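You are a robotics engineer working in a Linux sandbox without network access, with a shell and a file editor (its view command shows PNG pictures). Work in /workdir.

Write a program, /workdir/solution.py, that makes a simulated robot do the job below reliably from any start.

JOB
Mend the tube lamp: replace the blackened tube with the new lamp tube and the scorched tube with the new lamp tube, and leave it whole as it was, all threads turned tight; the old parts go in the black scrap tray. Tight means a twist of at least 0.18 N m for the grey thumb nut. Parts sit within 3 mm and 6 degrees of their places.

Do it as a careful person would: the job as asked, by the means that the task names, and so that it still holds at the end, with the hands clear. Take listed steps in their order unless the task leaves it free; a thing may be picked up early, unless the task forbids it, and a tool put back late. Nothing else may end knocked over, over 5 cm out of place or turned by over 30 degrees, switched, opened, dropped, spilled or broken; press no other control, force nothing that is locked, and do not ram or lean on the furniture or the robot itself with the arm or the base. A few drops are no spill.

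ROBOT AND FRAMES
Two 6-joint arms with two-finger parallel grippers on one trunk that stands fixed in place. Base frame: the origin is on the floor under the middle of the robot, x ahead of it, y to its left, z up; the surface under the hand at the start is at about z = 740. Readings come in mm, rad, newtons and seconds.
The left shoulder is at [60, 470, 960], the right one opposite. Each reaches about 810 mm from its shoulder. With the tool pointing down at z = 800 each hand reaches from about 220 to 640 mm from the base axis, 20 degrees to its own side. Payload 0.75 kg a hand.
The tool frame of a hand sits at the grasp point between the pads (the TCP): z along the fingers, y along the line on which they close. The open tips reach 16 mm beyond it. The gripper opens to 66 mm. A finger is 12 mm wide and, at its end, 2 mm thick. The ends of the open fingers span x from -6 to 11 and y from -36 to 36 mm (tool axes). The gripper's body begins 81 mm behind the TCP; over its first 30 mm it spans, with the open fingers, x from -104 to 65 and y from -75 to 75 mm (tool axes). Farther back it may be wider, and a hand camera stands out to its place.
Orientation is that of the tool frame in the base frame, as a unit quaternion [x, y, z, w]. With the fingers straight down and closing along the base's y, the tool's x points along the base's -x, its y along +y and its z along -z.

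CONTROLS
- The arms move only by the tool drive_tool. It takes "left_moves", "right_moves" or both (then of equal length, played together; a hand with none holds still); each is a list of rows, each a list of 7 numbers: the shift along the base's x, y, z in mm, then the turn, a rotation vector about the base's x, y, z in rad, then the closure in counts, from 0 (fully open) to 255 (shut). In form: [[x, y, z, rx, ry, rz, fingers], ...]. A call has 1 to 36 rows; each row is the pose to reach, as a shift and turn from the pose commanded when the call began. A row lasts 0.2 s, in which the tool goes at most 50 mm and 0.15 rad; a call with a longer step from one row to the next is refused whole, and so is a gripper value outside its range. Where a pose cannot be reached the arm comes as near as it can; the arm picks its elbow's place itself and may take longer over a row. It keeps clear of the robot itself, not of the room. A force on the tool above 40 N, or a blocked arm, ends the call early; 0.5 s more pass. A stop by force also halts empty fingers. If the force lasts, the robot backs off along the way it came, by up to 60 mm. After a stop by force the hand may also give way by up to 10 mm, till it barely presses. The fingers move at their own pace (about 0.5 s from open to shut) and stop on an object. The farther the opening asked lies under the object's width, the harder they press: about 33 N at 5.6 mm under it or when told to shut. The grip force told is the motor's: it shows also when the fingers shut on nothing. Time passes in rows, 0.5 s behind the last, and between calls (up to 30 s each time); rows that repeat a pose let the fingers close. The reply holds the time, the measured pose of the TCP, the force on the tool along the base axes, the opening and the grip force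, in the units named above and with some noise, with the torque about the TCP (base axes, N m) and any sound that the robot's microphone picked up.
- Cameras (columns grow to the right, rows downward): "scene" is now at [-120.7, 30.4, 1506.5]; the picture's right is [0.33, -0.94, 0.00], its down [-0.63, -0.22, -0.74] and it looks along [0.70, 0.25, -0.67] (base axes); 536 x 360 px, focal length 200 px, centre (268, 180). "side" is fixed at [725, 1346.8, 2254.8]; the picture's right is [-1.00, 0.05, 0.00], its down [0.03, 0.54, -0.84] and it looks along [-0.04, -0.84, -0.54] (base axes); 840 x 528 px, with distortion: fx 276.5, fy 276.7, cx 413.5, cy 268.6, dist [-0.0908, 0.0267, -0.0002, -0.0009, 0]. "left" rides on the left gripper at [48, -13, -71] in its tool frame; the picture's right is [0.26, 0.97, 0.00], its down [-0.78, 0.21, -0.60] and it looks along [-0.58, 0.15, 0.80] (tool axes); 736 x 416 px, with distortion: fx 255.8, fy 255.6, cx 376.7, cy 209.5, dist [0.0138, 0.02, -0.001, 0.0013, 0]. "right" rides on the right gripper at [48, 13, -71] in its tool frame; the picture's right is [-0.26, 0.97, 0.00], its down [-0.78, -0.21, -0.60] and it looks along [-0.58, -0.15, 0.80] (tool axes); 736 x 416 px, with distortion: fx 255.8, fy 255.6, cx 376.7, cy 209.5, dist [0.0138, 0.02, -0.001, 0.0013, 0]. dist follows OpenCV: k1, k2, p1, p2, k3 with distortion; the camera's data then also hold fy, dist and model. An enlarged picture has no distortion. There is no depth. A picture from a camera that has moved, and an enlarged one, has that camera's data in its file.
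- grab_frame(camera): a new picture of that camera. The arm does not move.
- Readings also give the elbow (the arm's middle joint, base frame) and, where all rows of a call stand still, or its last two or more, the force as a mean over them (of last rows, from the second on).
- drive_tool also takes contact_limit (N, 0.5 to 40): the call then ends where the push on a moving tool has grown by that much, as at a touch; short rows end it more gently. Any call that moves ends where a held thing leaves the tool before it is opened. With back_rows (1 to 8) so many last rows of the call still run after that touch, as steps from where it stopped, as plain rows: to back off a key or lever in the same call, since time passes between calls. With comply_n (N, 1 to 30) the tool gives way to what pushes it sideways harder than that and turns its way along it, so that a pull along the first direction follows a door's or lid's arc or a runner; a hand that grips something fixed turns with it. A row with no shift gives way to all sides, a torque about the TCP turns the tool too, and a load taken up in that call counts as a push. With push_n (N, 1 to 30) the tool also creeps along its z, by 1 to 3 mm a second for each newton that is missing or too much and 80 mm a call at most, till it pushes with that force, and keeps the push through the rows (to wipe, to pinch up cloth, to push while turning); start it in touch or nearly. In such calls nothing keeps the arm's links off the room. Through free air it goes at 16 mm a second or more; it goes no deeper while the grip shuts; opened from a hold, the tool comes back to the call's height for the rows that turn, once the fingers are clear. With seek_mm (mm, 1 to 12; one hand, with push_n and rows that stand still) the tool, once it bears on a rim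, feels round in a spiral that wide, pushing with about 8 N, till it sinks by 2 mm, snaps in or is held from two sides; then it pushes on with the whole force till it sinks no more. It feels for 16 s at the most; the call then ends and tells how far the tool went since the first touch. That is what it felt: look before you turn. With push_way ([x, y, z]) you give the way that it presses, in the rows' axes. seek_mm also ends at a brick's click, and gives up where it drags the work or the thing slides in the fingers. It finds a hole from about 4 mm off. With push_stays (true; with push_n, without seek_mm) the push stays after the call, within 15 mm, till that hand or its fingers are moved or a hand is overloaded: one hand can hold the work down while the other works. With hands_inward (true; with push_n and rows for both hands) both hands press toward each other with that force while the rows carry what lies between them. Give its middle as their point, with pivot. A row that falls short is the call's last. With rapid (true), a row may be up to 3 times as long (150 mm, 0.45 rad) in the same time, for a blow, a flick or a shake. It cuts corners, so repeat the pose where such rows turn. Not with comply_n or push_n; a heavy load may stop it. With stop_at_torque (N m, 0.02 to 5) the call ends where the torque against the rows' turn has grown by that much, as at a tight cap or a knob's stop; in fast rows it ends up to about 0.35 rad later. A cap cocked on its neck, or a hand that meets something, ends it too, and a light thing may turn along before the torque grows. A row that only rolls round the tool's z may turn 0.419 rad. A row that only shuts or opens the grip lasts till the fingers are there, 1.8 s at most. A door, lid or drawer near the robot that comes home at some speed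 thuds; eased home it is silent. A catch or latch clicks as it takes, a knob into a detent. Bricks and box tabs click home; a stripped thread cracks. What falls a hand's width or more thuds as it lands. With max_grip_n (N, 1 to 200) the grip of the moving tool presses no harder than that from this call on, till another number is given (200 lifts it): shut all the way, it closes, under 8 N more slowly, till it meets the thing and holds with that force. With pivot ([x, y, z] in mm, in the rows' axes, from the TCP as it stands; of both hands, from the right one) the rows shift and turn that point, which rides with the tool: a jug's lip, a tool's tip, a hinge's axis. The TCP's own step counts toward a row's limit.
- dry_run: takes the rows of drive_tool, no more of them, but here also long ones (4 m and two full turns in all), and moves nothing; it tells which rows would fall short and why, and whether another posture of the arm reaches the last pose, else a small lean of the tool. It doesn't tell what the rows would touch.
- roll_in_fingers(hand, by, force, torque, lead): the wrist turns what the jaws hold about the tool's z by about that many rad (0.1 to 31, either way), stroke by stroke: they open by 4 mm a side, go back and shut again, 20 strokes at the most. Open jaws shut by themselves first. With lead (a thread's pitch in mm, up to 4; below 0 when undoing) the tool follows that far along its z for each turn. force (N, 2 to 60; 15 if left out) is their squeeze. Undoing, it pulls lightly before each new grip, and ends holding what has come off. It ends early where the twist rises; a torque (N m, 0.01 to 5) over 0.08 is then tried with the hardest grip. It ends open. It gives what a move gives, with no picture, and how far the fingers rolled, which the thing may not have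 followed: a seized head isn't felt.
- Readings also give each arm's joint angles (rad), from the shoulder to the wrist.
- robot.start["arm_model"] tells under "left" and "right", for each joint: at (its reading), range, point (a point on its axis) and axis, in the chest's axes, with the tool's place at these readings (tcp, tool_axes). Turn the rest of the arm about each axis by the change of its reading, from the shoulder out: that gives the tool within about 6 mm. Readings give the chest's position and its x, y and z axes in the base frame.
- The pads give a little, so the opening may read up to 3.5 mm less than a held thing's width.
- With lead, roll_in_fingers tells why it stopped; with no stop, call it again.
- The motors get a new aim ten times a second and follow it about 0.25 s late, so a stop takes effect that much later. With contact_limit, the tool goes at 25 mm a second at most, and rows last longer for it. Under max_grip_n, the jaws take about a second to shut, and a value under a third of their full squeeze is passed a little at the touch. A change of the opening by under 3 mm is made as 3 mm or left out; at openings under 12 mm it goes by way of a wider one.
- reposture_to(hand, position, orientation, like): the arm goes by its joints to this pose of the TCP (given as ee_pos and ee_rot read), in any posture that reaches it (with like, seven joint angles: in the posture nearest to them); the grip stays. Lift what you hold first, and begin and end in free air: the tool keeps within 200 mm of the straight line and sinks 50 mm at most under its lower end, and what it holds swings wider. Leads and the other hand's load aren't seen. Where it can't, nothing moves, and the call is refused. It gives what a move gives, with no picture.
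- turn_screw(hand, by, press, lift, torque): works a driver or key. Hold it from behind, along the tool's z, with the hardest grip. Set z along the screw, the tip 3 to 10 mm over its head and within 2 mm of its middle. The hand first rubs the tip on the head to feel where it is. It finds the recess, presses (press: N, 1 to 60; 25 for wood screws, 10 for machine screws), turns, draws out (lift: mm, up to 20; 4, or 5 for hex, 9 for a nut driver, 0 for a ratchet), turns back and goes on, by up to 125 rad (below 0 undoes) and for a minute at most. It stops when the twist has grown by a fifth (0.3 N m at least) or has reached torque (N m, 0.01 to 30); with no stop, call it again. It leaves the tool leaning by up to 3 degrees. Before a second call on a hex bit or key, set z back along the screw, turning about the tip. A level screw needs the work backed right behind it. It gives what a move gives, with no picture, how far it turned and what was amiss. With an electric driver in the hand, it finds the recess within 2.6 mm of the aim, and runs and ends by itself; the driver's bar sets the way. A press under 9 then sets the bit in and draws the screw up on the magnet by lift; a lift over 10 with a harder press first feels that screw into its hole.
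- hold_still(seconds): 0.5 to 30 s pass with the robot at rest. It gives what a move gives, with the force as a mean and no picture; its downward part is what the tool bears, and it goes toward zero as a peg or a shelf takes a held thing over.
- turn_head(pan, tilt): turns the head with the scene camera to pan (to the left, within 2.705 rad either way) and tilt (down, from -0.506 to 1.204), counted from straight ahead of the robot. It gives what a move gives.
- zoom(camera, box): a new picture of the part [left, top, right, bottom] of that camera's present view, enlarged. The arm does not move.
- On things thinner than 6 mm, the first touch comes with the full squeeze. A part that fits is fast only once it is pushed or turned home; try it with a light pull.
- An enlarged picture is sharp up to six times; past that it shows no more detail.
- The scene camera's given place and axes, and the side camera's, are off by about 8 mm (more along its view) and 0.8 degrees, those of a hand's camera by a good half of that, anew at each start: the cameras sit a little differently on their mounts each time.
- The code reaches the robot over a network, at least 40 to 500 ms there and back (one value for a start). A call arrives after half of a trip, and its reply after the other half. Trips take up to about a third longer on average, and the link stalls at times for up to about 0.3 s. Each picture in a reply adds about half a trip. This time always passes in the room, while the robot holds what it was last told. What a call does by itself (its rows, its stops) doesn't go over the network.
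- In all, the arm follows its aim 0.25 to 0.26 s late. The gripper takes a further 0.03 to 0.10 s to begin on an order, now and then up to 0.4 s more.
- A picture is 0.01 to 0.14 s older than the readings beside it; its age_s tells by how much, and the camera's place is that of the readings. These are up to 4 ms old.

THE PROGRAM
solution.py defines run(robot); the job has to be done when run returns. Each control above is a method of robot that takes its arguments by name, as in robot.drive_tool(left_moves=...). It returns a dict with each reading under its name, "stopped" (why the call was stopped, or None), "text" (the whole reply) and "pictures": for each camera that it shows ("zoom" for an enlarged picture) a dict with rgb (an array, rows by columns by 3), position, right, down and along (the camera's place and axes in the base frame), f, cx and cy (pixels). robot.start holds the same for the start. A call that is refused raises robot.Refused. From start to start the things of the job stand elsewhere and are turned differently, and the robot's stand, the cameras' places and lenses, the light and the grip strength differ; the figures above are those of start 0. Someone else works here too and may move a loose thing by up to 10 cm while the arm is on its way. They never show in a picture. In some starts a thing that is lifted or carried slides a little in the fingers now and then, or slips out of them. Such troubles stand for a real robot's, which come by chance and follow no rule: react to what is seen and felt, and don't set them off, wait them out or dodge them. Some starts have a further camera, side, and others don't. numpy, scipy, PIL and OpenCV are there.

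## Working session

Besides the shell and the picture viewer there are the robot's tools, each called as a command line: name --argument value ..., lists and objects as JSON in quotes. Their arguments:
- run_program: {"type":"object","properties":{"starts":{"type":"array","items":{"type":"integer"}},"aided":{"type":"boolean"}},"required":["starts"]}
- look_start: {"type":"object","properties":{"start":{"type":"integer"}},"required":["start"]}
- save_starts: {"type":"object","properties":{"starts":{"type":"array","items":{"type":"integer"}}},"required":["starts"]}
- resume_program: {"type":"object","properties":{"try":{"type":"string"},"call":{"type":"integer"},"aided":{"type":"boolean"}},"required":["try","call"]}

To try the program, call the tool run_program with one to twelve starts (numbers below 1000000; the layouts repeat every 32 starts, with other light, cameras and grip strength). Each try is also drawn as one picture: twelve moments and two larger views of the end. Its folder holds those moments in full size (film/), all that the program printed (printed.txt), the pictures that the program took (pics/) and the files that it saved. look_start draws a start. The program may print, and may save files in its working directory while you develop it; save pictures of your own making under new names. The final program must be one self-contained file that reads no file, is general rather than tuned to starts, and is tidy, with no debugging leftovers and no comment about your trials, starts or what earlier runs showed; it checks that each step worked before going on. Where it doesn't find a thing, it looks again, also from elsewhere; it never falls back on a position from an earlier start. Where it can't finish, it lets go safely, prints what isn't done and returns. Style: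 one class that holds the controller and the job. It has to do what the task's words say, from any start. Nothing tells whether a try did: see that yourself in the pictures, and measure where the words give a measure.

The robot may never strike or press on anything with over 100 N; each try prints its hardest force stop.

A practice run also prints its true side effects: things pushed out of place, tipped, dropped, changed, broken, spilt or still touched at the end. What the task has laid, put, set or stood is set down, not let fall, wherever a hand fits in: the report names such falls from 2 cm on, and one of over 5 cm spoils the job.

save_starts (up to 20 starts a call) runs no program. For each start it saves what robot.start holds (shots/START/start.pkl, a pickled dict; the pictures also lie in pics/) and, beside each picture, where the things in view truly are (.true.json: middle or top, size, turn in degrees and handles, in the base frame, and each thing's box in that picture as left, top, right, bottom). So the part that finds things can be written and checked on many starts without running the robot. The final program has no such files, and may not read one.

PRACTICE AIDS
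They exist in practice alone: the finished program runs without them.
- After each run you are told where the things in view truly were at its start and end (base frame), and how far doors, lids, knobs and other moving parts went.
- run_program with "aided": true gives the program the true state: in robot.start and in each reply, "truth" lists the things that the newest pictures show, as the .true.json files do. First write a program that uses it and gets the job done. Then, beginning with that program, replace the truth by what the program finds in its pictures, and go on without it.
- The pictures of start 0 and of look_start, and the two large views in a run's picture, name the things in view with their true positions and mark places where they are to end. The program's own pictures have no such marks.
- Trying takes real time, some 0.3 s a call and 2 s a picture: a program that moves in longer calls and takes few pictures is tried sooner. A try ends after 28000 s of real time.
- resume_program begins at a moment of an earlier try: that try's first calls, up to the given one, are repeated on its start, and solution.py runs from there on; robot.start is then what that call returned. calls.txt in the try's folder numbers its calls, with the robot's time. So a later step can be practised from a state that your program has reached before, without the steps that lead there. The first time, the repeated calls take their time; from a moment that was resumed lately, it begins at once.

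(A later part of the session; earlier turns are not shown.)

```bash
cd /workdir; for s in 87 99; do n=$(grep -n "doesn't sit" runs/038_start$s/out.txt | cut -d: -f1); sed -n "$((n-20)),$((n+8))p" runs/038_start$s/out.txt | cut -c1-190; echo; done; echo; for d in runs/038_start*; do echo $d; grep -E "^   sits|sits.*TRUE|TRUE.*sits" $d/out.txt | cut -c1-150; done
```

```text
  [486] l fix lamp share 0.88 sup 341 sc 243 cov 0.42 sp 0.2 moved [-0.9 -0.1  0.1] [ 0.2  0.2 -0. ]
  [489] l fix reflector share 0.96 sup 111 sc 78 cov 0.55 sp 0.2 moved [-0.6  2.3 -7.6] [-10.9   0.6  -0. ]
  [491] l fix reflector share 0.98 sup 113 sc 84 cov 0.55 sp 0.2 moved [-0.1  0.3 -0.2] [ 0.2  0.1 -0. ]
  [493] l fix reflector share 0.99 sup 112 sc 81 cov 0.54 sp 0.2 moved [ 0.6  0.1 -0.9] [ 0.1 -0.3 -0.2]
  [495] l fix reflector share 0.95 sup 104 sc 71 cov 0.49 sp 0.2 moved [ 0.  -0.1 -0.5] [ 0.3 -0.1  0.2]
[497] l closed in t=997 p=[-0.3 -1.3  0.2] F=[0.7 0.7 2.1] Tz=-0.05 w=28.9 f=0.0
[498] l grasped reflector t=998 p=[  2.1  -0.8 103.8] F=[ 7.  -1.5  7.3] Tz=-0.07 w=7.1 f=33.0
  [500] l held reflector share 0.96 sup 63 sc 46 cov 0.30 sp 0.2 moved [0.1 0.1 0. ] [-0.1 -0.   0.1]
  [502] l held reflector share 0.94 sup 62 sc 42 cov 0.29 sp 0.2 moved [-0.1  0.2  0. ] [-0.2 -0.1 -0. ]
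[506] l lead [ 1.   3.7 14.8] t=1014 p=[  2.5   2.8 118.6] F=[10.1 -9.7 -1.9] Tz=0.02 w=7.1 f=32.9
[507] l way [0.7 5.5 9.4] [ 3.4 -2.1  0.2] short 4.4 t=1016 p=[  2.3   4.5 113.2] F=[ 0.3  0.3 10. ] Tz=0.0 w=8.2 f=32.9
[508] l way [-5.8  1.8  2.6] [ 2.1 -1.9 -0.2] short -2.4 t=1017 p=[ -4.2   1.  106.4] F=[-0.6 -3.5  3.2] Tz=-0.06 w=7.1 f=33.2
[509] l way [-5.5  2.8 -1.3] [2.4 0.5 0. ] short -2.3 t=1019 p=[ -3.3   2.  102.4] F=[-7.8  8.   3. ] Tz=-0.05 w=7.1 f=33.4
[510] l way [-4.1 -1.7  0.3] [ 2.9  0.2 -0.3] short -0.7 t=1021 p=[ -2.   -2.7 104. ] F=[ 14.3 -11.8  -2.6] Tz=-0.09 w=7.1 f=32.7
[511] l way [-3.7 -1.1 -1.9] [ 0.1  0.  -0.1] short 1.1 t=1022 p=[ -1.6  -1.3 101.8] F=[-7.9  8.5  3.2] Tz=-0.11 w=7.1 f=33.2
   sits [-3.6 -1.7  1.6] [ 1.   3.3 -0.9] [0.8 0.2 0.2] [0.2 0.1 0.2] 0.99 72 0.91
  [515] l sits share 0.99 sup 72 sc 50 cov 0.20 sp 0.8 moved [ 3.5  1.7 -1.8] [-1.  -3.3  0.9]
   sits [-3.4 -1.3 -0.1] [2.5 3.7 0.1] [0.7 0.2 0.2] [0.2 0.1 0.3] 0.93 94 0.98
  [517] l sits share 0.93 sup 94 sc 65 cov 0.27 sp 0.7 moved [ 3.6  1.2 -0.5] [-2.5 -3.7 -0.1]
   TRUTH sits ([467.0, 47.0, 799.0], -130.0) [([-4.0, -34.0, 20.0], -130.0, 5)]
Trying again: the reflector doesn't sit in its place
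  [528] l fix lamp share 0.30 sup 112 sc -46 cov 0.13 sp 0.2 moved [-0.8  0.2 -0.1] [-0.  -0.3 -0.4]
  [531] l find lamp share 0.47 sup 233 sc 40 cov 0.39 sp 0.3 moved [-0.8 -1.4  1.1] [ 0.3 -0.4 -0. ]
  [535] l find lamp share 0.46 sup 222 sc 30 cov 0.38 sp 0.4 moved [ 0.5 -2.3  2.2] [ 0.1 -0.3 -0. ]
  [537] l find lamp share 0.48 sup 198 sc 45 cov 0.40 sp 0.5 moved [-1.  -1.2  0.8] [ 0.3 -0.3 -0.1]
Trying again: the lamp is not to be seen
  [550] l fix lamp share 0.31 sup 118 sc -43 cov 0.14 sp 0.2 moved [0.  0.1 0. ] [ 0.  -0.1 -0.2]
  [553] l find lamp share 0.47 sup 219 sc 37 cov 0.41 sp 0.4 moved [-1.1 -2.   2.4] [ 0.1 -0.5 -0.1]
  [557] l find lamp share 0.46 sup 214 sc 36 cov 0.40 sp 0.6 moved [ 1.6 -4.   3.5] [ 0.1 -0.4  0. ]

[595] l way [ 1.6  5.9 10.8] [ 3.5 -2.2  0.2] short 5.8 t=1091 p=[  1.7   4.7 114.5] F=[ 2.5 -4.1  9.3] Tz=0.1 w=8.2 f=32.7
      loose 39.7 0.88 tight 24.4 0.72
  [597] l held reflector share 0.88 sup 59 sc 40 cov 0.27 sp 0.2 moved [-0.3 -0.1  0.7] [-1.2  2.7  0.4]
[601] l lead [ 0.4  3.5 15.4] t=1098 p=[  0.1   2.5 118.4] F=[-0.3  1.4  6.8] Tz=0.0 w=7.3 f=33.1
[602] l way [ 0.8  6.3 10. ] [ 3.4 -2.1  0.2] short 5.0 t=1100 p=[  0.5   5.3 113. ] F=[ 2.7 -2.2  9.2] Tz=-0.01 w=8.2 f=33.1
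[603] l way [0.6 6.4 9.9] [ 3.4 -2.6  0.2] short 4.9 t=1102 p=[  0.2   5.4 112.9] F=[ 1.1 -4.7 13.6] Tz=0.04 w=8.2 f=32.9
[604] l way [-6.4  9.4  9.4] [3.7 0.2 1.2] short 8.4 t=1104 p=[ -6.2   8.3 112.4] F=[-4.4  5.6  8.2] Tz=0.04 w=8.2 f=33.0
      loose 43.0 0.94 tight 38.3 0.88
  [606] l held reflector share 0.94 sup 63 sc 43 cov 0.29 sp 0.2 moved [-0.1  0.   0.8] [-1.2  1.   0.4]
[610] l lead [ 2.7  2.9 15.5] t=1111 p=[  2.2   1.9 117.6] F=[ 6.8 -9.2 -2.3] Tz=0.01 w=7.3 f=32.9
[611] l way [2.3 3.  5.7] [ 2.8 -2.1  0. ] short 0.7 t=1113 p=[  1.8   2.  107.8] F=[-0.1 -0.2  4.6] Tz=-0.01 w=7.3 f=33.1
[612] l way [-1.2  3.1  5.6] [ 2.8 -2.   0.1] short 0.6 t=1115 p=[ -1.7   2.2 107.7] F=[  4.9 -10.2  -1.8] Tz=-0.01 w=7.3 f=33.2
[613] l way [-0.9  3.6  2.7] [2.7 0.3 0.3] short 1.7 t=1116 p=[ -0.9   2.6 104.8] F=[-7.3  6.3  3.9] Tz=0.05 w=7.3 f=32.8
[614] l way [-0.4  0.2  4.2] [ 3.3 -0.   0.1] short 3.2 t=1118 p=[ -0.4  -0.9 106.3] F=[ 11.2 -11.8  -1.3] Tz=-0.04 w=7.3 f=32.7
[615] l way [-0.3  0.7 -0.5] [ 0.5 -0.   0.1] short 2.5 t=1120 p=[ -0.3   0.2 101.7] F=[-3.7  5.7  3.3] Tz=0.04 w=7.3 f=32.8
   sits [ 0.1 -0.8  0.4] [-0.1 -1.3  0.2] [1.1 0.3 0.1] [0.2 0.1 0.2] 0.80 51 0.91
  [619] l sits share 0.80 sup 51 sc 28 cov 0.14 sp 1.1 moved [-0.1  0.8 -0.4] [ 0.1  1.3 -0.2]
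   sits [-1.3 -1.6  4.5] [-2.3 -0.4 -0. ] [0.9 0.2 0.2] [0.2 0.1 0.2] 0.91 73 0.91
  [621] l sits share 0.91 sup 73 sc 48 cov 0.20 sp 0.9 moved [ 1.3  1.9 -3.6] [2.3 0.4 0. ]
   TRUTH sits ([423.0, 11.0, 799.0], -118.0) [([-0.0, -34.0, 20.0], -118.0, 0)]
Trying again: the reflector doesn't sit in its place
  [632] l fix lamp share 0.29 sup 103 sc -56 cov 0.12 sp 0.2 moved [ 0.4  0.1 -0.2] [ 0.1  0.2 -0. ]
  [635] l find lamp share 0.49 sup 250 sc 48 cov 0.41 sp 0.3 moved [-0.3 -1.1  0.7] [ 0.4  0.1 -0.1]
  [639] l find lamp share 0.46 sup 214 sc 26 cov 0.35 sp 0.4 moved [ 0.2 -1.2  0.6] [ 0.5 -0.4 -0.2]
  [641] l find lamp share 0.57 sup 217 sc 79 cov 0.45 sp 0.5 moved [-0.2 -1.6  0.4] [0.5 0.1 0.1]
Trying again: the lamp is not to be seen
  [654] l fix lamp share 0.29 sup 102 sc -53 cov 0.12 sp 0.2 moved [ 0.6  0.  -0.2] [ 0.1  0.2 -0. ]
  [657] l find lamp share 0.52 sup 241 sc 58 cov 0.44 sp 0.4 moved [-0.8 -1.4  0.5] [ 0.5 -0.1 -0. ]
  [663] l find lamp share 0.57 sup 212 sc 72 cov 0.50 sp 0.8 moved [ 1.  -1.4  0.5] [0.5 0.7 0.2]


runs/038_start120
   sits [ 2.1 -0.3 -0.1] [-0.1  0.4  0.4] [1.  0.3 0.1] [0.3 0.1 0.2] 0.94 91 0.97
   sits [ 2.7  0.  -0.6] [ 0.2 -1.  -0.4] [0.9 0.3 0.2] [0.3 0.1 0.3] 0.95 110 0.95
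   sits [ 1.4  0.5 -0.3] [0.5 0.4 0.4] [2.  1.4 0.8] [0.8 0.1 0.2] 0.97 32 0.90
   sits [ 1.1  0.8 -0.3] [0.7 0.4 0.2] [1.5 1.1 0.8] [0.6 0.1 0.3] 1.00 49 0.95
runs/038_start132
   sits [ 2.6 -1.1  0.7] [ 0.1 -0.3  0.1] [1.  0.2 0.2] [0.3 0.1 0.2] 0.92 60 0.82
   sits [-0.3 -1.1  0.5] [ 0.3 -1.4 -0.3] [0.8 0.2 0.2] [0.2 0.1 0.3] 0.98 81 0.98
   sits [-0.3  0.2  0.6] [ 0.7  0.4 -0.3] [2.  1.1 0.9] [0.5 0.1 0.2] 0.97 32 0.95
   sits [ 0.3  0.5 -0.8] [0.1 0.1 0. ] [2.  1.  0.9] [0.2 0.1 0.3] 0.95 36 0.96
runs/038_start137
   sits [ 0.3 -0.  -1.2] [-0.5  0.   0.2] [0.9 0.2 0.1] [0.2 0.1 0.2] 0.85 75 0.92
   sits [-0.6 -1.1  0.1] [-0.2  0.   0.1] [0.7 0.2 0.2] [0.2 0.1 0.2] 0.95 97 0.97
   sits [ 0.4 -0.4 -0.7] [0.5 0.1 0.2] [2.  1.2 0.8] [0.5 0.1 0.2] 0.96 27 0.96
   sits [ 0.3 -0.1 -1. ] [ 0.4  0.1 -0. ] [2.  1.1 0.9] [0.2 0.1 0.2] 0.77 30 0.98
runs/038_start139
   sits [-0.3 -0.7 -0.4] [ 0.1 -0.1 -0.1] [1.  0.3 0.1] [0.2 0.1 0.2] 0.97 86 0.89
   sits [-0.3 -0.4 -0.3] [-0.  -0.3  0. ] [0.6 0.2 0.1] [0.2 0.1 0.2] 0.98 124 0.98
   sits [-0.5  0.3  0.5] [-0.3 -0.3  0.4] [1.5 0.7 0.7] [0.8 0.1 0.2] 0.90 45 0.92
   sits [1.5 1.1 1.1] [ 0.1  0.1 -0.3] [1.4 0.7 0.8] [0.6 0.1 0.2] 0.94 47 0.95
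runs/038_start157
   sits [ 0.2 -0.5 -0.1] [ 0.3 -0.4  0.2] [1.  0.3 0.1] [0.2 0.1 0.2] 0.97 84 0.93
   sits [ 0.5 -0.6 -0.4] [ 0.2 -0.3 -0.1] [0.6 0.2 0.2] [0.3 0.1 0.3] 0.98 119 0.95
   sits [ 0.3  0.4 -0.1] [-0.  -0.1 -0.7] [1.4 0.6 0.7] [0.7 0.1 0.2] 0.98 45 0.88
   sits [1.7 1.2 1.1] [ 0.3 -0.1 -0.3] [1.4 1.  0.8] [0.6 0.1 0.3] 1.00 42 0.98
runs/038_start66
   sits [-0.2 -1.1  0.8] [-0.2 -1.5 -0.8] [0.8 0.2 0.2] [0.2 0.1 0.2] 0.98 65 0.86
   sits [-0.2 -1.1 -0.3] [0.4 0.5 0.1] [0.4 0.2 0.2] [0.3 0.1 0.3] 0.93 94 0.99
   sits [-3.   0.9  0.5] [-0.1 -0.6 -0.8] [1.3 0.6 0.7] [0.7 0.1 0.2] 0.87 41 0.83
   sits [-1.5  1.6  1.5] [ 0.5 -0.5 -1.1] [1.4 1.  0.8] [0.6 0.1 0.3] 1.00 42 0.94
runs/038_start70
   sits [-1.  -0.5 -0.2] [-0.   1.2  0.8] [1.2 0.3 0.1] [0.3 0.1 0.1] 0.89 94 0.92
   sits [-1.3 -1.  -0.1] [ 0.1 -0.4 -0.2] [0.7 0.2 0.2] [0.3 0.1 0.2] 0.94 137 0.93
   sits [ 0.3 -0.4 -0.1] [-0.1 -0.3 -0. ] [2.  0.5 0.8] [0.5 0.1 0.2] 0.97 28 0.98
   sits [ 0.5 -0.2 -0.4] [-0.2 -0.4 -0. ] [2.  0.5 0.8] [0.5 0.1 0.3] 0.94 36 0.97
runs/038_start82
   sits [-0.5 -1.1  0.5] [-0.2 -1.4  0. ] [1.  0.3 0.2] [0.2 0.1 0.2] 0.95 48 0.91
   sits [-0.2 -1.  -0.1] [ 0.3 -1.6 -0.3] [0.8 0.3 0.2] [0.2 0.1 0.3] 0.97 68 0.95
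   sits [3.2 0.2 2.7] [ 1.8 -0.6 -0.3] [2.  1.3 0.8] [0.7 0.1 0.2] 1.00 29 0.97
   sits [ 0.4  0.6 -0.1] [ 0.4 -0.2 -0.3] [2.  1.1 0.9] [0.6 0.1 0.4] 0.90 33 0.97
runs/038_start84
   sits [-0.6 -0.5 -0.1] [-0.6  0.2 -0.1] [0.8 0.2 0.2] [0.2 0.1 0.2] 0.96 69 0.97
   sits [-0.6 -0.8  0.1] [-0.2  0.1 -0.1] [0.7 0.2 0.2] [0.2 0.1 0.3] 0.96 83 0.97
   sits [-0.8  1.1  0.6] [ 0.4  0.2 -0. ] [2.  1.2 0.9] [0.6 0.1 0.2] 0.86 18 0.91
   sits [-0.2  0.7 -0.2] [-0.1 -0.  -0. ] [2.  1.  0.9] [0.3 0.1 0.3] 0.87 28 0.98
runs/038_start87
   sits [-3.6 -1.7  1.6] [ 1.   3.3 -0.9] [0.8 0.2 0.2] [0.2 0.1 0.2] 0.99 72 0.91
   sits [-3.4 -1.3 -0.1] [2.5 3.7 0.1] [0.7 0.2 0.2] [0.2 0.1 0.3] 0.93 94 0.98
runs/038_start93
   sits [ 1.8 -0.3 -0.1] [-0.1  0.4  0.4] [1.  0.3 0.1] [0.3 0.1 0.1] 0.87 101 0.93
   sits [ 1.7  0.2 -0.1] [ 0.  -1.  -0.1] [0.9 0.3 0.2] [0.3 0.1 0.3] 0.94 118 0.87
   sits [ 1.4  0.3 -0.1] [0.4 0.4 0.7] [2.  1.4 0.8] [0.9 0.1 0.2] 1.00 37 0.90
   sits [0.7 0.4 0.1] [0.4 0.3 0.7] [1.5 1.  0.8] [0.7 0.1 0.3] 1.00 53 0.92
runs/038_start99
   sits [ 0.1 -0.8  0.4] [-0.1 -1.3  0.2] [1.1 0.3 0.1] [0.2 0.1 0.2] 0.80 51 0.91
   sits [-1.3 -1.6  4.5] [-2.3 -0.4 -0. ] [0.9 0.2 0.2] [0.2 0.1 0.2] 0.91 73 0.91
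```

```bash
cd /workdir; cat src/d_ctl.py
```

```text
# ---------------------------------------------------------------- the controller and the job

OPEN = 66.0
TIGHT = 0.28
BASE_WIDTH, GLASS_WIDTH = 30.8, 25.5
CARRY_LEVEL = 935.0
STANDING = (6, 6, 2.5, 0.5, 0.5, 2)
HANDOVER = shift(370, 0, 1080) @ turn(Y, 10) @ turn(X, -90)
BASE_GRIP = pinch([0, -12, -7], 90, 25)
GLASS_GRIP = turn(Y, 180) @ pinch([0, -65, -6], 90, 20)
DROOP = shift(y=-3) @ turn(X, 3.5)
NUT_GRIP = pinch([0, 0, 3], 0)
LEANS = (0, 10, -10, 20, -20, 30)
NUDGES = np.array([0 * X, 0 * X, Y, -Y, X, -X])
TILTS = [angle * axis for axis in (X, Y) for angle in (-16, -6, 6, 16)]

# The ways into the seats, as poses and pushes. The reflector goes in by one corner, and is squared by the seat's walls.
HOOD_WAY = [(tipped(0, -1, 36), 0 * X), (tipped(0, -1, 24), 0 * X), (tipped(0, -1, 14), 0 * X), (tipped(0, 0, -3), 0 * X)]
REFLECTOR_WAY = [(tipped(1.2, 3.5, 14, 2.7, 2), 0 * X), (tipped(1.2, 3.5, 5, 2.7, 2), 0 * X),
                 (tipped(-1.5, 3.5, 5, 2.7, 2), -2.5 * X), (tipped(-1, 3.5, 1, 2.7, -0.5), -1.5 * X),
                 (tipped(0, -2, 1, 2.7), -3 * Y), (tipped(0, -1, -3), -1.5 * Y)]


def make_thing(name, shape, box, pose, **handling):
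    """level: the height at which its frame rests; floors: where else it may land, over the table; swing: how far
    it may turn unseen; tilts: how it may lie askew; shuns: what it may be mistaken for; cover: how much of it
    a search has to see. handling: grips, width, squeeze, slip (in the fingers) and so on."""
    return Record(**{"name": name, "shape": shape, "box": box, "pose": pose, "level": pose[2, 3], "floors": (),
                     "swing": 60, "tilts": (), "shuns": (), "cover": 0.33, "doubt": STANDING, "mounted": False, "socket": None, **handling})


def resting(thing):
    """Where a thing would be if it stood level on what it last rested on."""
    pose = levelled(thing.pose, thing.shape.centre)
    return shift(z=thing.level - pose[2, 3]) @ pose


def middle_of(thing, pose):
    return apply(pose, np.mean(thing.box, 0))


class Mender:
    def __init__(self, robot):
        self.robot = robot
        self.reading = robot.start
        self.left, self.right = self.make_arm("left", -1), self.make_arm("right", 1)
        self.arms = [self.left, self.right]
        self.lamp = self.hood = self.reflector = self.stock = self.scrap = None
        self.loose = []
        self.views = []
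        self.replies = ""
        self.tries = 0

    def make_arm(self, name, sign):
        arm = Record(name=name, sign=sign, shoulder=np.array([60.0, -470.0 * sign, 960.0]), opening=OPEN,
                     thing=None, held=None, synced=False, rise=0.0, driven=np.zeros(6, bool),
                     offsets=np.zeros(6), way=np.zeros(6), give=np.zeros(6), bias=np.zeros((2, 6)))
        picture = self.robot.start["pictures"].get(name) or self.robot.grab_frame(camera=name)["pictures"][name]
        camera = shift(*picture["position"])
        camera[:3, :3] = Rotation.from_matrix(np.c_[picture["right"], picture["down"], picture["along"]]).as_matrix()
        arm.camera = inverse(self.read_pose(arm)) @ camera
        arm.command = self.joints(arm)
        return arm

    # ---- readings

    def call(self, control, **arguments):
        try:
            self.reading = getattr(self.robot, control)(**arguments)
        except self.robot.Refused as refusal:
            raise InterruptedError(f"the robot refused {control} ({refusal})") from refusal
        self.replies += self.reading["text"]
        return self.reading

    def read_pose(self, arm):
        pose = shift(*self.reading[arm.name + "_ee_pos"])
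        pose[:3, :3] = Rotation.from_quat(self.reading[arm.name + "_ee_rot"]).as_matrix()
        return pose

    def joints(self, arm):
        """The joints' readings, made finer with the TCP's."""
        q = np.array(self.reading[arm.name + "_joint angles"])[JOINTS]
        slope = jacobian(arm, q)[:3]
        rest = self.reading[arm.name + "_ee_pos"] - forward(arm, q)[:3, 3]
        return q + slope.T @ np.linalg.solve(slope @ slope.T + 4e4 * np.eye(3), rest)

    def width(self, arm):
        return self.reading[arm.name + "_gripper_width"]

    def tool(self, arm):
        """The tool's true pose, as far as the joints' offsets are known."""
        return forward(arm, self.joints(arm) + arm.offsets)

    def margin(self, arm, poses):
        """How far the arm stays from its limits (rad, or 100 mm of its reach) at a pose or at each of a stack."""
        q = solve(arm, poses) - arm.offsets
        wrist = np.linalg.norm(poses[..., :3, 3] - WRIST * poses[..., :3, 2] - arm.shoulder, axis=-1)
        return np.minimum(np.minimum(q - JOINT_LOW, JOINT_HIGH - q).min(-1), (REACH - wrist) / 100)

    def lifted_margin(self, arm, poses, lift=50):
        return np.minimum(self.margin(arm, poses), self.margin(arm, shift(z=lift) @ poses))

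    # ---- motion

    def lag(self, arm, q, way):
        """How far each joint comes to rest from its command after moving the given way."""
        load = gravity(q)
        sag = [0.0005, 0.001, 0.007, 0, 0.0005, 0] + load * [0, 0.048, 0, 0, 0.015, 0]
        friction = [0.0025, 0.002, 0.004, 0.0025, 0.004, 0.0035] + abs(load) * [0, 0.03, 0.011, 0, 0, 0]
        return sag - way * friction + (arm.bias[0] * (1 - way) + arm.bias[1] * (1 + way)) / 2

    def commands(self, arm, path, force=(0, 0, 0)):
        """Joint commands that lead the joints along a path in spite of sag and friction, and end with a push."""
        anchor = self.joints(arm)
        lag = anchor - arm.command + arm.give
        give = jacobian(arm, path[-1])[:3].T @ force / 1000 / STIFFNESS
        arm.driven = np.zeros(6, bool)
        result = []
        for q, share in zip(path, ease(len(path))):
            moved = abs(q - anchor) > 0.0012
            arm.way = np.where(moved, np.sign(q - anchor), arm.way)
            arm.driven |= moved
            lag = np.where(moved, self.lag(arm, q, arm.way), lag)
            anchor = np.where(moved, q, anchor)
            result.append(q - lag + arm.give + share * (give - arm.give))
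        arm.give = give
        return result

    def send(self, arm, commands, openings=None, **options):
        openings = [arm.opening] * len(commands) if openings is None else openings
        rows = []
        last = arm.command
        for q, opening in zip(commands, openings):
            step = difference(forward(arm, q), forward(arm, last))
            parts = int(max(norm(step[:3]) / 45, norm(step[3:]) / (0.42 if options.get("rapid") else 0.14))) + 1
            rows += [(last + (q - last) * (k + 1) / parts, opening) for k in range(parts)]
            last = q
        for first in range(0, len(rows), 36):
            origin, moves, spin = forward(arm, arm.command), [], np.zeros(3)
            for q, opening in rows[first:first + 36]:
                step = difference(forward(arm, q), origin)
                if norm(step[3:]) > 1 and step[3:] @ spin < 0:
                    step[3:] -= 2 * np.pi * unit(step[3:])
                spin = step[3:]
                moves.append([*map(float, step), float(np.clip(255 * (1 - opening / OPEN), 0, 255))])
            stopped = self.call("drive_tool", **{arm.name + "_moves": moves}, **options)["stopped"]
            arm.command, arm.opening = q, opening
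            for each in self.arms if stopped else ():
                each.command, each.give, each.synced = self.joints(each), np.zeros(6), False
            self.check_hold(arm)
            if stopped:
                raise InterruptedError(f"the {arm.name} arm was stopped")

    def check_path(self, arm, path):
        """Raise InterruptedError if a joint path would bring the hand up against the other one."""
        gaps = hand_gaps([forward(arm, q + arm.offsets) for q in path], [self.tool(self.arms[arm is self.left])])
        if gaps.min() < 35: print("      gap", gaps.min().round())  #D
        if gaps.min() < min(14, gaps[0] - 3):
            raise InterruptedError("the hands are in each other's way")

    def check_hold(self, arm):
        """Raise InterruptedError if what the hand carried has left it."""
        thing = arm.thing
        if thing and self.width(arm) < thing.width - 5:
            thing.pose, arm.thing = self.tool(arm) @ arm.held, None
            raise InterruptedError(f"the {thing.name} slipped out of the fingers")

    def route(self, arm, start, goal, speed, spin):
        """Joint angles along a straight line, with the wrist turning the way that its limits allow."""
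        q0, q1 = start + arm.offsets, solve(arm, goal)
        origin = forward(arm, q0)[:3, 3]
        count = int(np.ceil(5 * max(norm(goal[:3, 3] - origin) / speed, abs(q1 - q0)[[0, 3, 5]].max() / spin,
                                    norm(difference(goal, forward(arm, q0))[3:]) / spin))) + 2
        path = []
        for share in ease(count):
            pose = forward(arm, q0 + share * (q1 - q0))
            pose[:3, 3] = origin + share * (goal[:3, 3] - origin)
            path.append(solve(arm, pose) - arm.offsets)
        return path

    def move(self, arm, *goals, speed=140, spin=0.45, free=True, force=(0, 0, 0), **options):
        path = [self.joints(arm)]
        for goal in goals:
            path += self.route(arm, path[-1], goal, speed, spin)
        self.check_path(arm, path)
        self.send(arm, self.commands(arm, path[1:], force), **options)
        self.note(arm, path[-1], free)  #D
        if free:
            error = np.clip(self.joints(arm) - path[-1], -0.012, 0.012)
            for k, way in enumerate(SIDES):
                arm.bias[k] += 0.15 * error * (arm.driven & (arm.way == way))

    def settle(self, arm, goal, within=0.8, tries=4):
        for _ in range(tries):
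            error = difference(goal, self.tool(arm))
            if norm(error[:3]) < within and norm(error[3:]) < 0.012:
                break
            self.move(arm, goal, speed=30)

    def jump(self, arm, goal):
        """Go by the joints through free air; this also makes the command known."""
        q = solve(arm, goal) - arm.offsets
        command = self.commands(arm, [q])[0]
        pose = forward(arm, command)
        self.call("reposture_to", hand=arm.name, position=pose[:3, 3].tolist(),
                  orientation=Rotation.from_matrix(pose[:3, :3]).as_quat().tolist(),
                  like=np.insert(command, 2, 0).tolist())
        arm.command, arm.synced = command, True
        self.note(arm, q, "jump")  #D
        self.check_hold(arm)

    def travel(self, arm, goal):
        """Go to a goal by way of a level that clears everything on the table."""
        here = self.tool(arm)
        raised = [within_reach(arm, shift(z=max(CARRY_LEVEL - pose[2, 3], 0)) @ pose) for pose in (here, goal)]
        if not arm.synced:
            self.move(arm, raised[0])
            self.jump(arm, self.tool(arm))
        elif norm(goal[:2, 3] - here[:2, 3]) < 25 and norm(difference(goal, here)[3:]) < 0.3:
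            raised = []
        self.move(arm, *[pose for pose in raised if pose[2, 3] < CARRY_LEVEL + 1], within_reach(arm, goal))

    def play(self, arm, *parts, **options):
        """One call made of joint paths, of poses to go to slowly and of openings for the fingers."""
        path, openings, opening = [self.joints(arm)], [], arm.opening
        for part in parts:
            if np.isscalar(part):
                part, opening = path[-1:] * 2, part
            elif isinstance(part, np.ndarray):
                part = self.route(arm, path[-1], part, 40, 0.45)
            path += part
            openings += [opening] * len(part)
        self.send(arm, self.commands(arm, path[1:]), openings, **options)

    def press(self, arm, force):
        """Make the hand push with a force on what it touches, whatever it pushed with before."""
        q = self.joints(arm)
        slope = jacobian(arm, q)
        arm.way = np.clip(np.linalg.solve(slope, np.r_[unit(force), 0, 0, 0]) / 0.0003, -1, 1)
        arm.give = slope[:3].T @ force / 1000 / STIFFNESS
        goal = q - self.lag(arm, q, arm.way) + arm.give
        self.send(arm, [arm.command + share * (goal - arm.command) for share in ease(4)])

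    def relax(self, arm):
        self.press(arm, np.zeros(3))

    def shove(self, arm, goal, beyond, force):
        """One brisk push: the hand is sent beyond a goal for a moment, and ends pushing there with a force."""
        far, near = (solve(arm, pose) - arm.offsets for pose in (shift(*beyond) @ goal, goal))
        command = self.commands(arm, [far], force)[0]
        self.send(arm, [command] + [command + near - far] * 2)

    def twist(self, arm):
        """The torque, in N m, that holds the wrist back from where it was told to roll."""
        q = self.joints(arm)
        return (STIFFNESS * arm.way * (arm.command + self.lag(arm, q, arm.way) - q))[5]

    def grip(self, arm, opening, force=None):
        options = {} if force is None else {"max_grip_n": force}
        self.send(arm, [arm.command] * 2, [opening] * 2, **options)
        return self.width(arm)

    def park(self, arm):
        self.travel(arm, hand([290, -560 * arm.sign, 1060], 0))

    # ---- seeing

    def look(self, arm, masked=True):
        picture = self.robot.grab_frame(camera=arm.name)["pictures"][arm.name]
        tool = self.tool(arm)
        view = make_view(picture, tool @ arm.camera)
        view.arm, view.q, view.tool, view.width = arm, self.joints(arm), tool, self.width(arm)
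        view.picture = picture  #D
        if masked:
            self.mask_fingers(view)
        return view

    def mask_fingers(self, view):
        for hull in finger_hulls(view.width):
            block(view, apply(view.tool, hull))

    def calibrate_camera(self, arm, views, narrow):
        """Find how the camera sits on the hand from the edges of the open fingers; a view of them half shut confirms it."""
        shape = finger_model(views[0].width)
        for view in (*views, narrow):
            view.pose = arm.camera
        starts = [locate(view, shape, np.eye(4), (4, 4, 4, 0.6, 0.6, 0.6), 25).pose for view in views[:3]]
        first = max((track(views, shape, start, (4, 4, 4, 0.5, 0.5, 0.5), (6, 4, 3)) for start in starts),
                    key=lambda fit: fit.score)
        rivals = [track(views, shape, np.eye(4), (5, 5, 5, 0.5, 0.5, 0.5), (8, 5, 3), first.pose @ shift(0, y, z))
                  for y in (-2, 0, 2) for z in (-4, 0, 4)]
        check = partial(track, [narrow], finger_model(narrow.width), doubt=(0.2, 0.2, 0.2, 0.05, 0.05, 0.05), reaches=(3,))
        fit = max([first, *rivals], key=lambda fit: fit.score + 3 * check(fit.pose).score)
        print(arm.name, "camera", (inverse(fit.pose) @ arm.camera)[:3, 3], (fit.pose - first.pose)[:3, 3], round(fit.share, 2), round(check(fit.pose).share, 2))  #D
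        arm.camera = inverse(fit.pose) @ arm.camera
        for view in views:
            view.pose = view.tool @ arm.camera
            self.mask_fingers(view)

    def calibrate_joints(self, fixes):
        """Fit the joints' offsets and the lamp's place to sightings of the lamp."""
        def residuals(x):
            lamp, offsets = on_table(*x[12:]), {"left": x[:6], "right": x[6:12]}
            rows = [x[:12] / 0.06]
            for arm, q, relative in fixes:
                error = difference(lamp @ shift(z=FLANGE), forward(arm, q + offsets[arm.name]) @ relative @ shift(z=FLANGE))
                rows.append(np.r_[error[:3] / 1.5, error[3:] / 0.005])
            return np.concatenate(rows)
        start = np.r_[self.left.offsets, self.right.offsets, self.lamp.pose[:2, 3], yaw_of(self.lamp.pose)]
        x = least_squares(residuals, least_squares(residuals, start, loss="soft_l1").x, loss="cauchy", f_scale=2).x
        self.left.offsets, self.right.offsets, self.lamp.pose = x[:6], x[6:12], on_table(*x[12:])

    def viewpoints(self, arm, target, count, distances, floor):
        """Well spread tool poses from which the camera sees a point from above, clear of the fingers."""
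        random = np.random.default_rng(0)
        sight = unit(np.array([-0.3, -0.13 * arm.sign, 0.93]))
        across = unit(np.cross(target - arm.shoulder, Z))
        poses = []
        for lean in (20, 35, 50, 65):
            for _ in range(600):
                pose = (turn(across, random.uniform(-10, lean)) @ turn(np.cross(across, Z), random.uniform(-15, 15))
                        @ hand([0, 0, 0], random.uniform(-160, 160)))
                line_of_sight = pose[:3, :3] @ sight
                pose[:3, 3] = target - random.uniform(*distances) * line_of_sight - apply(pose, arm.camera[:3, 3])
                if line_of_sight[2] < -0.55 and pose[2, 3] > floor and pose[0, 3] > 200 and self.margin(arm, pose) > 0.08:
                    poses.append(pose)
            if len(poses) > 80:
                break
        if not poses:
            return []
        angles = np.array([solve(arm, pose) for pose in poses]) * [2, 2, 1.5, 1, 1, 0.5]
        chosen = [int(np.linalg.norm(angles - angles.mean(0), axis=1).argmin())]
        while len(chosen) < min(count, len(poses)):
            chosen.append(int(np.linalg.norm(angles[:, None] - angles[chosen], axis=2).min(1).argmax()))
        return [poses[k] for k in sorted(chosen, key=lambda k: angles[k, 5])]

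    def aimed(self, arm, target, distance):
        """A tool pose from which the camera sees a point between the fingers, from as high above as it can."""
        sight = unit(np.array([-0.36, -0.13 * arm.sign, 0.92]))
        outward = np.degrees(np.arctan2(*(target - arm.shoulder)[1::-1]))
        for lean in range(-20, 60, 5):
            pose = hand([0, 0, 0], outward, lean)
            pose[:3, 3] = target - apply(pose, arm.camera[:3, 3] + distance * sight)
            if self.margin(arm, pose) > 0.1:
                return pose
        return None

    def overlook(self, arm, targets):
        """Views of the table round some points, with which the hand's camera is also calibrated."""
        poses = [self.aimed(arm, np.array([*target, TABLE + 50]), 460) for target in targets]
        views = []
        for pose in poses:
            if pose is not None and pose[2, 3] > 980:
                self.jump(arm, pose)
                views.append(self.look(arm, masked=False))
        self.grip(arm, 20)
        narrow = self.look(arm, masked=False)
        self.grip(arm, OPEN)
        self.park(arm)
        self.calibrate_camera(arm, views, narrow)
        return views
```

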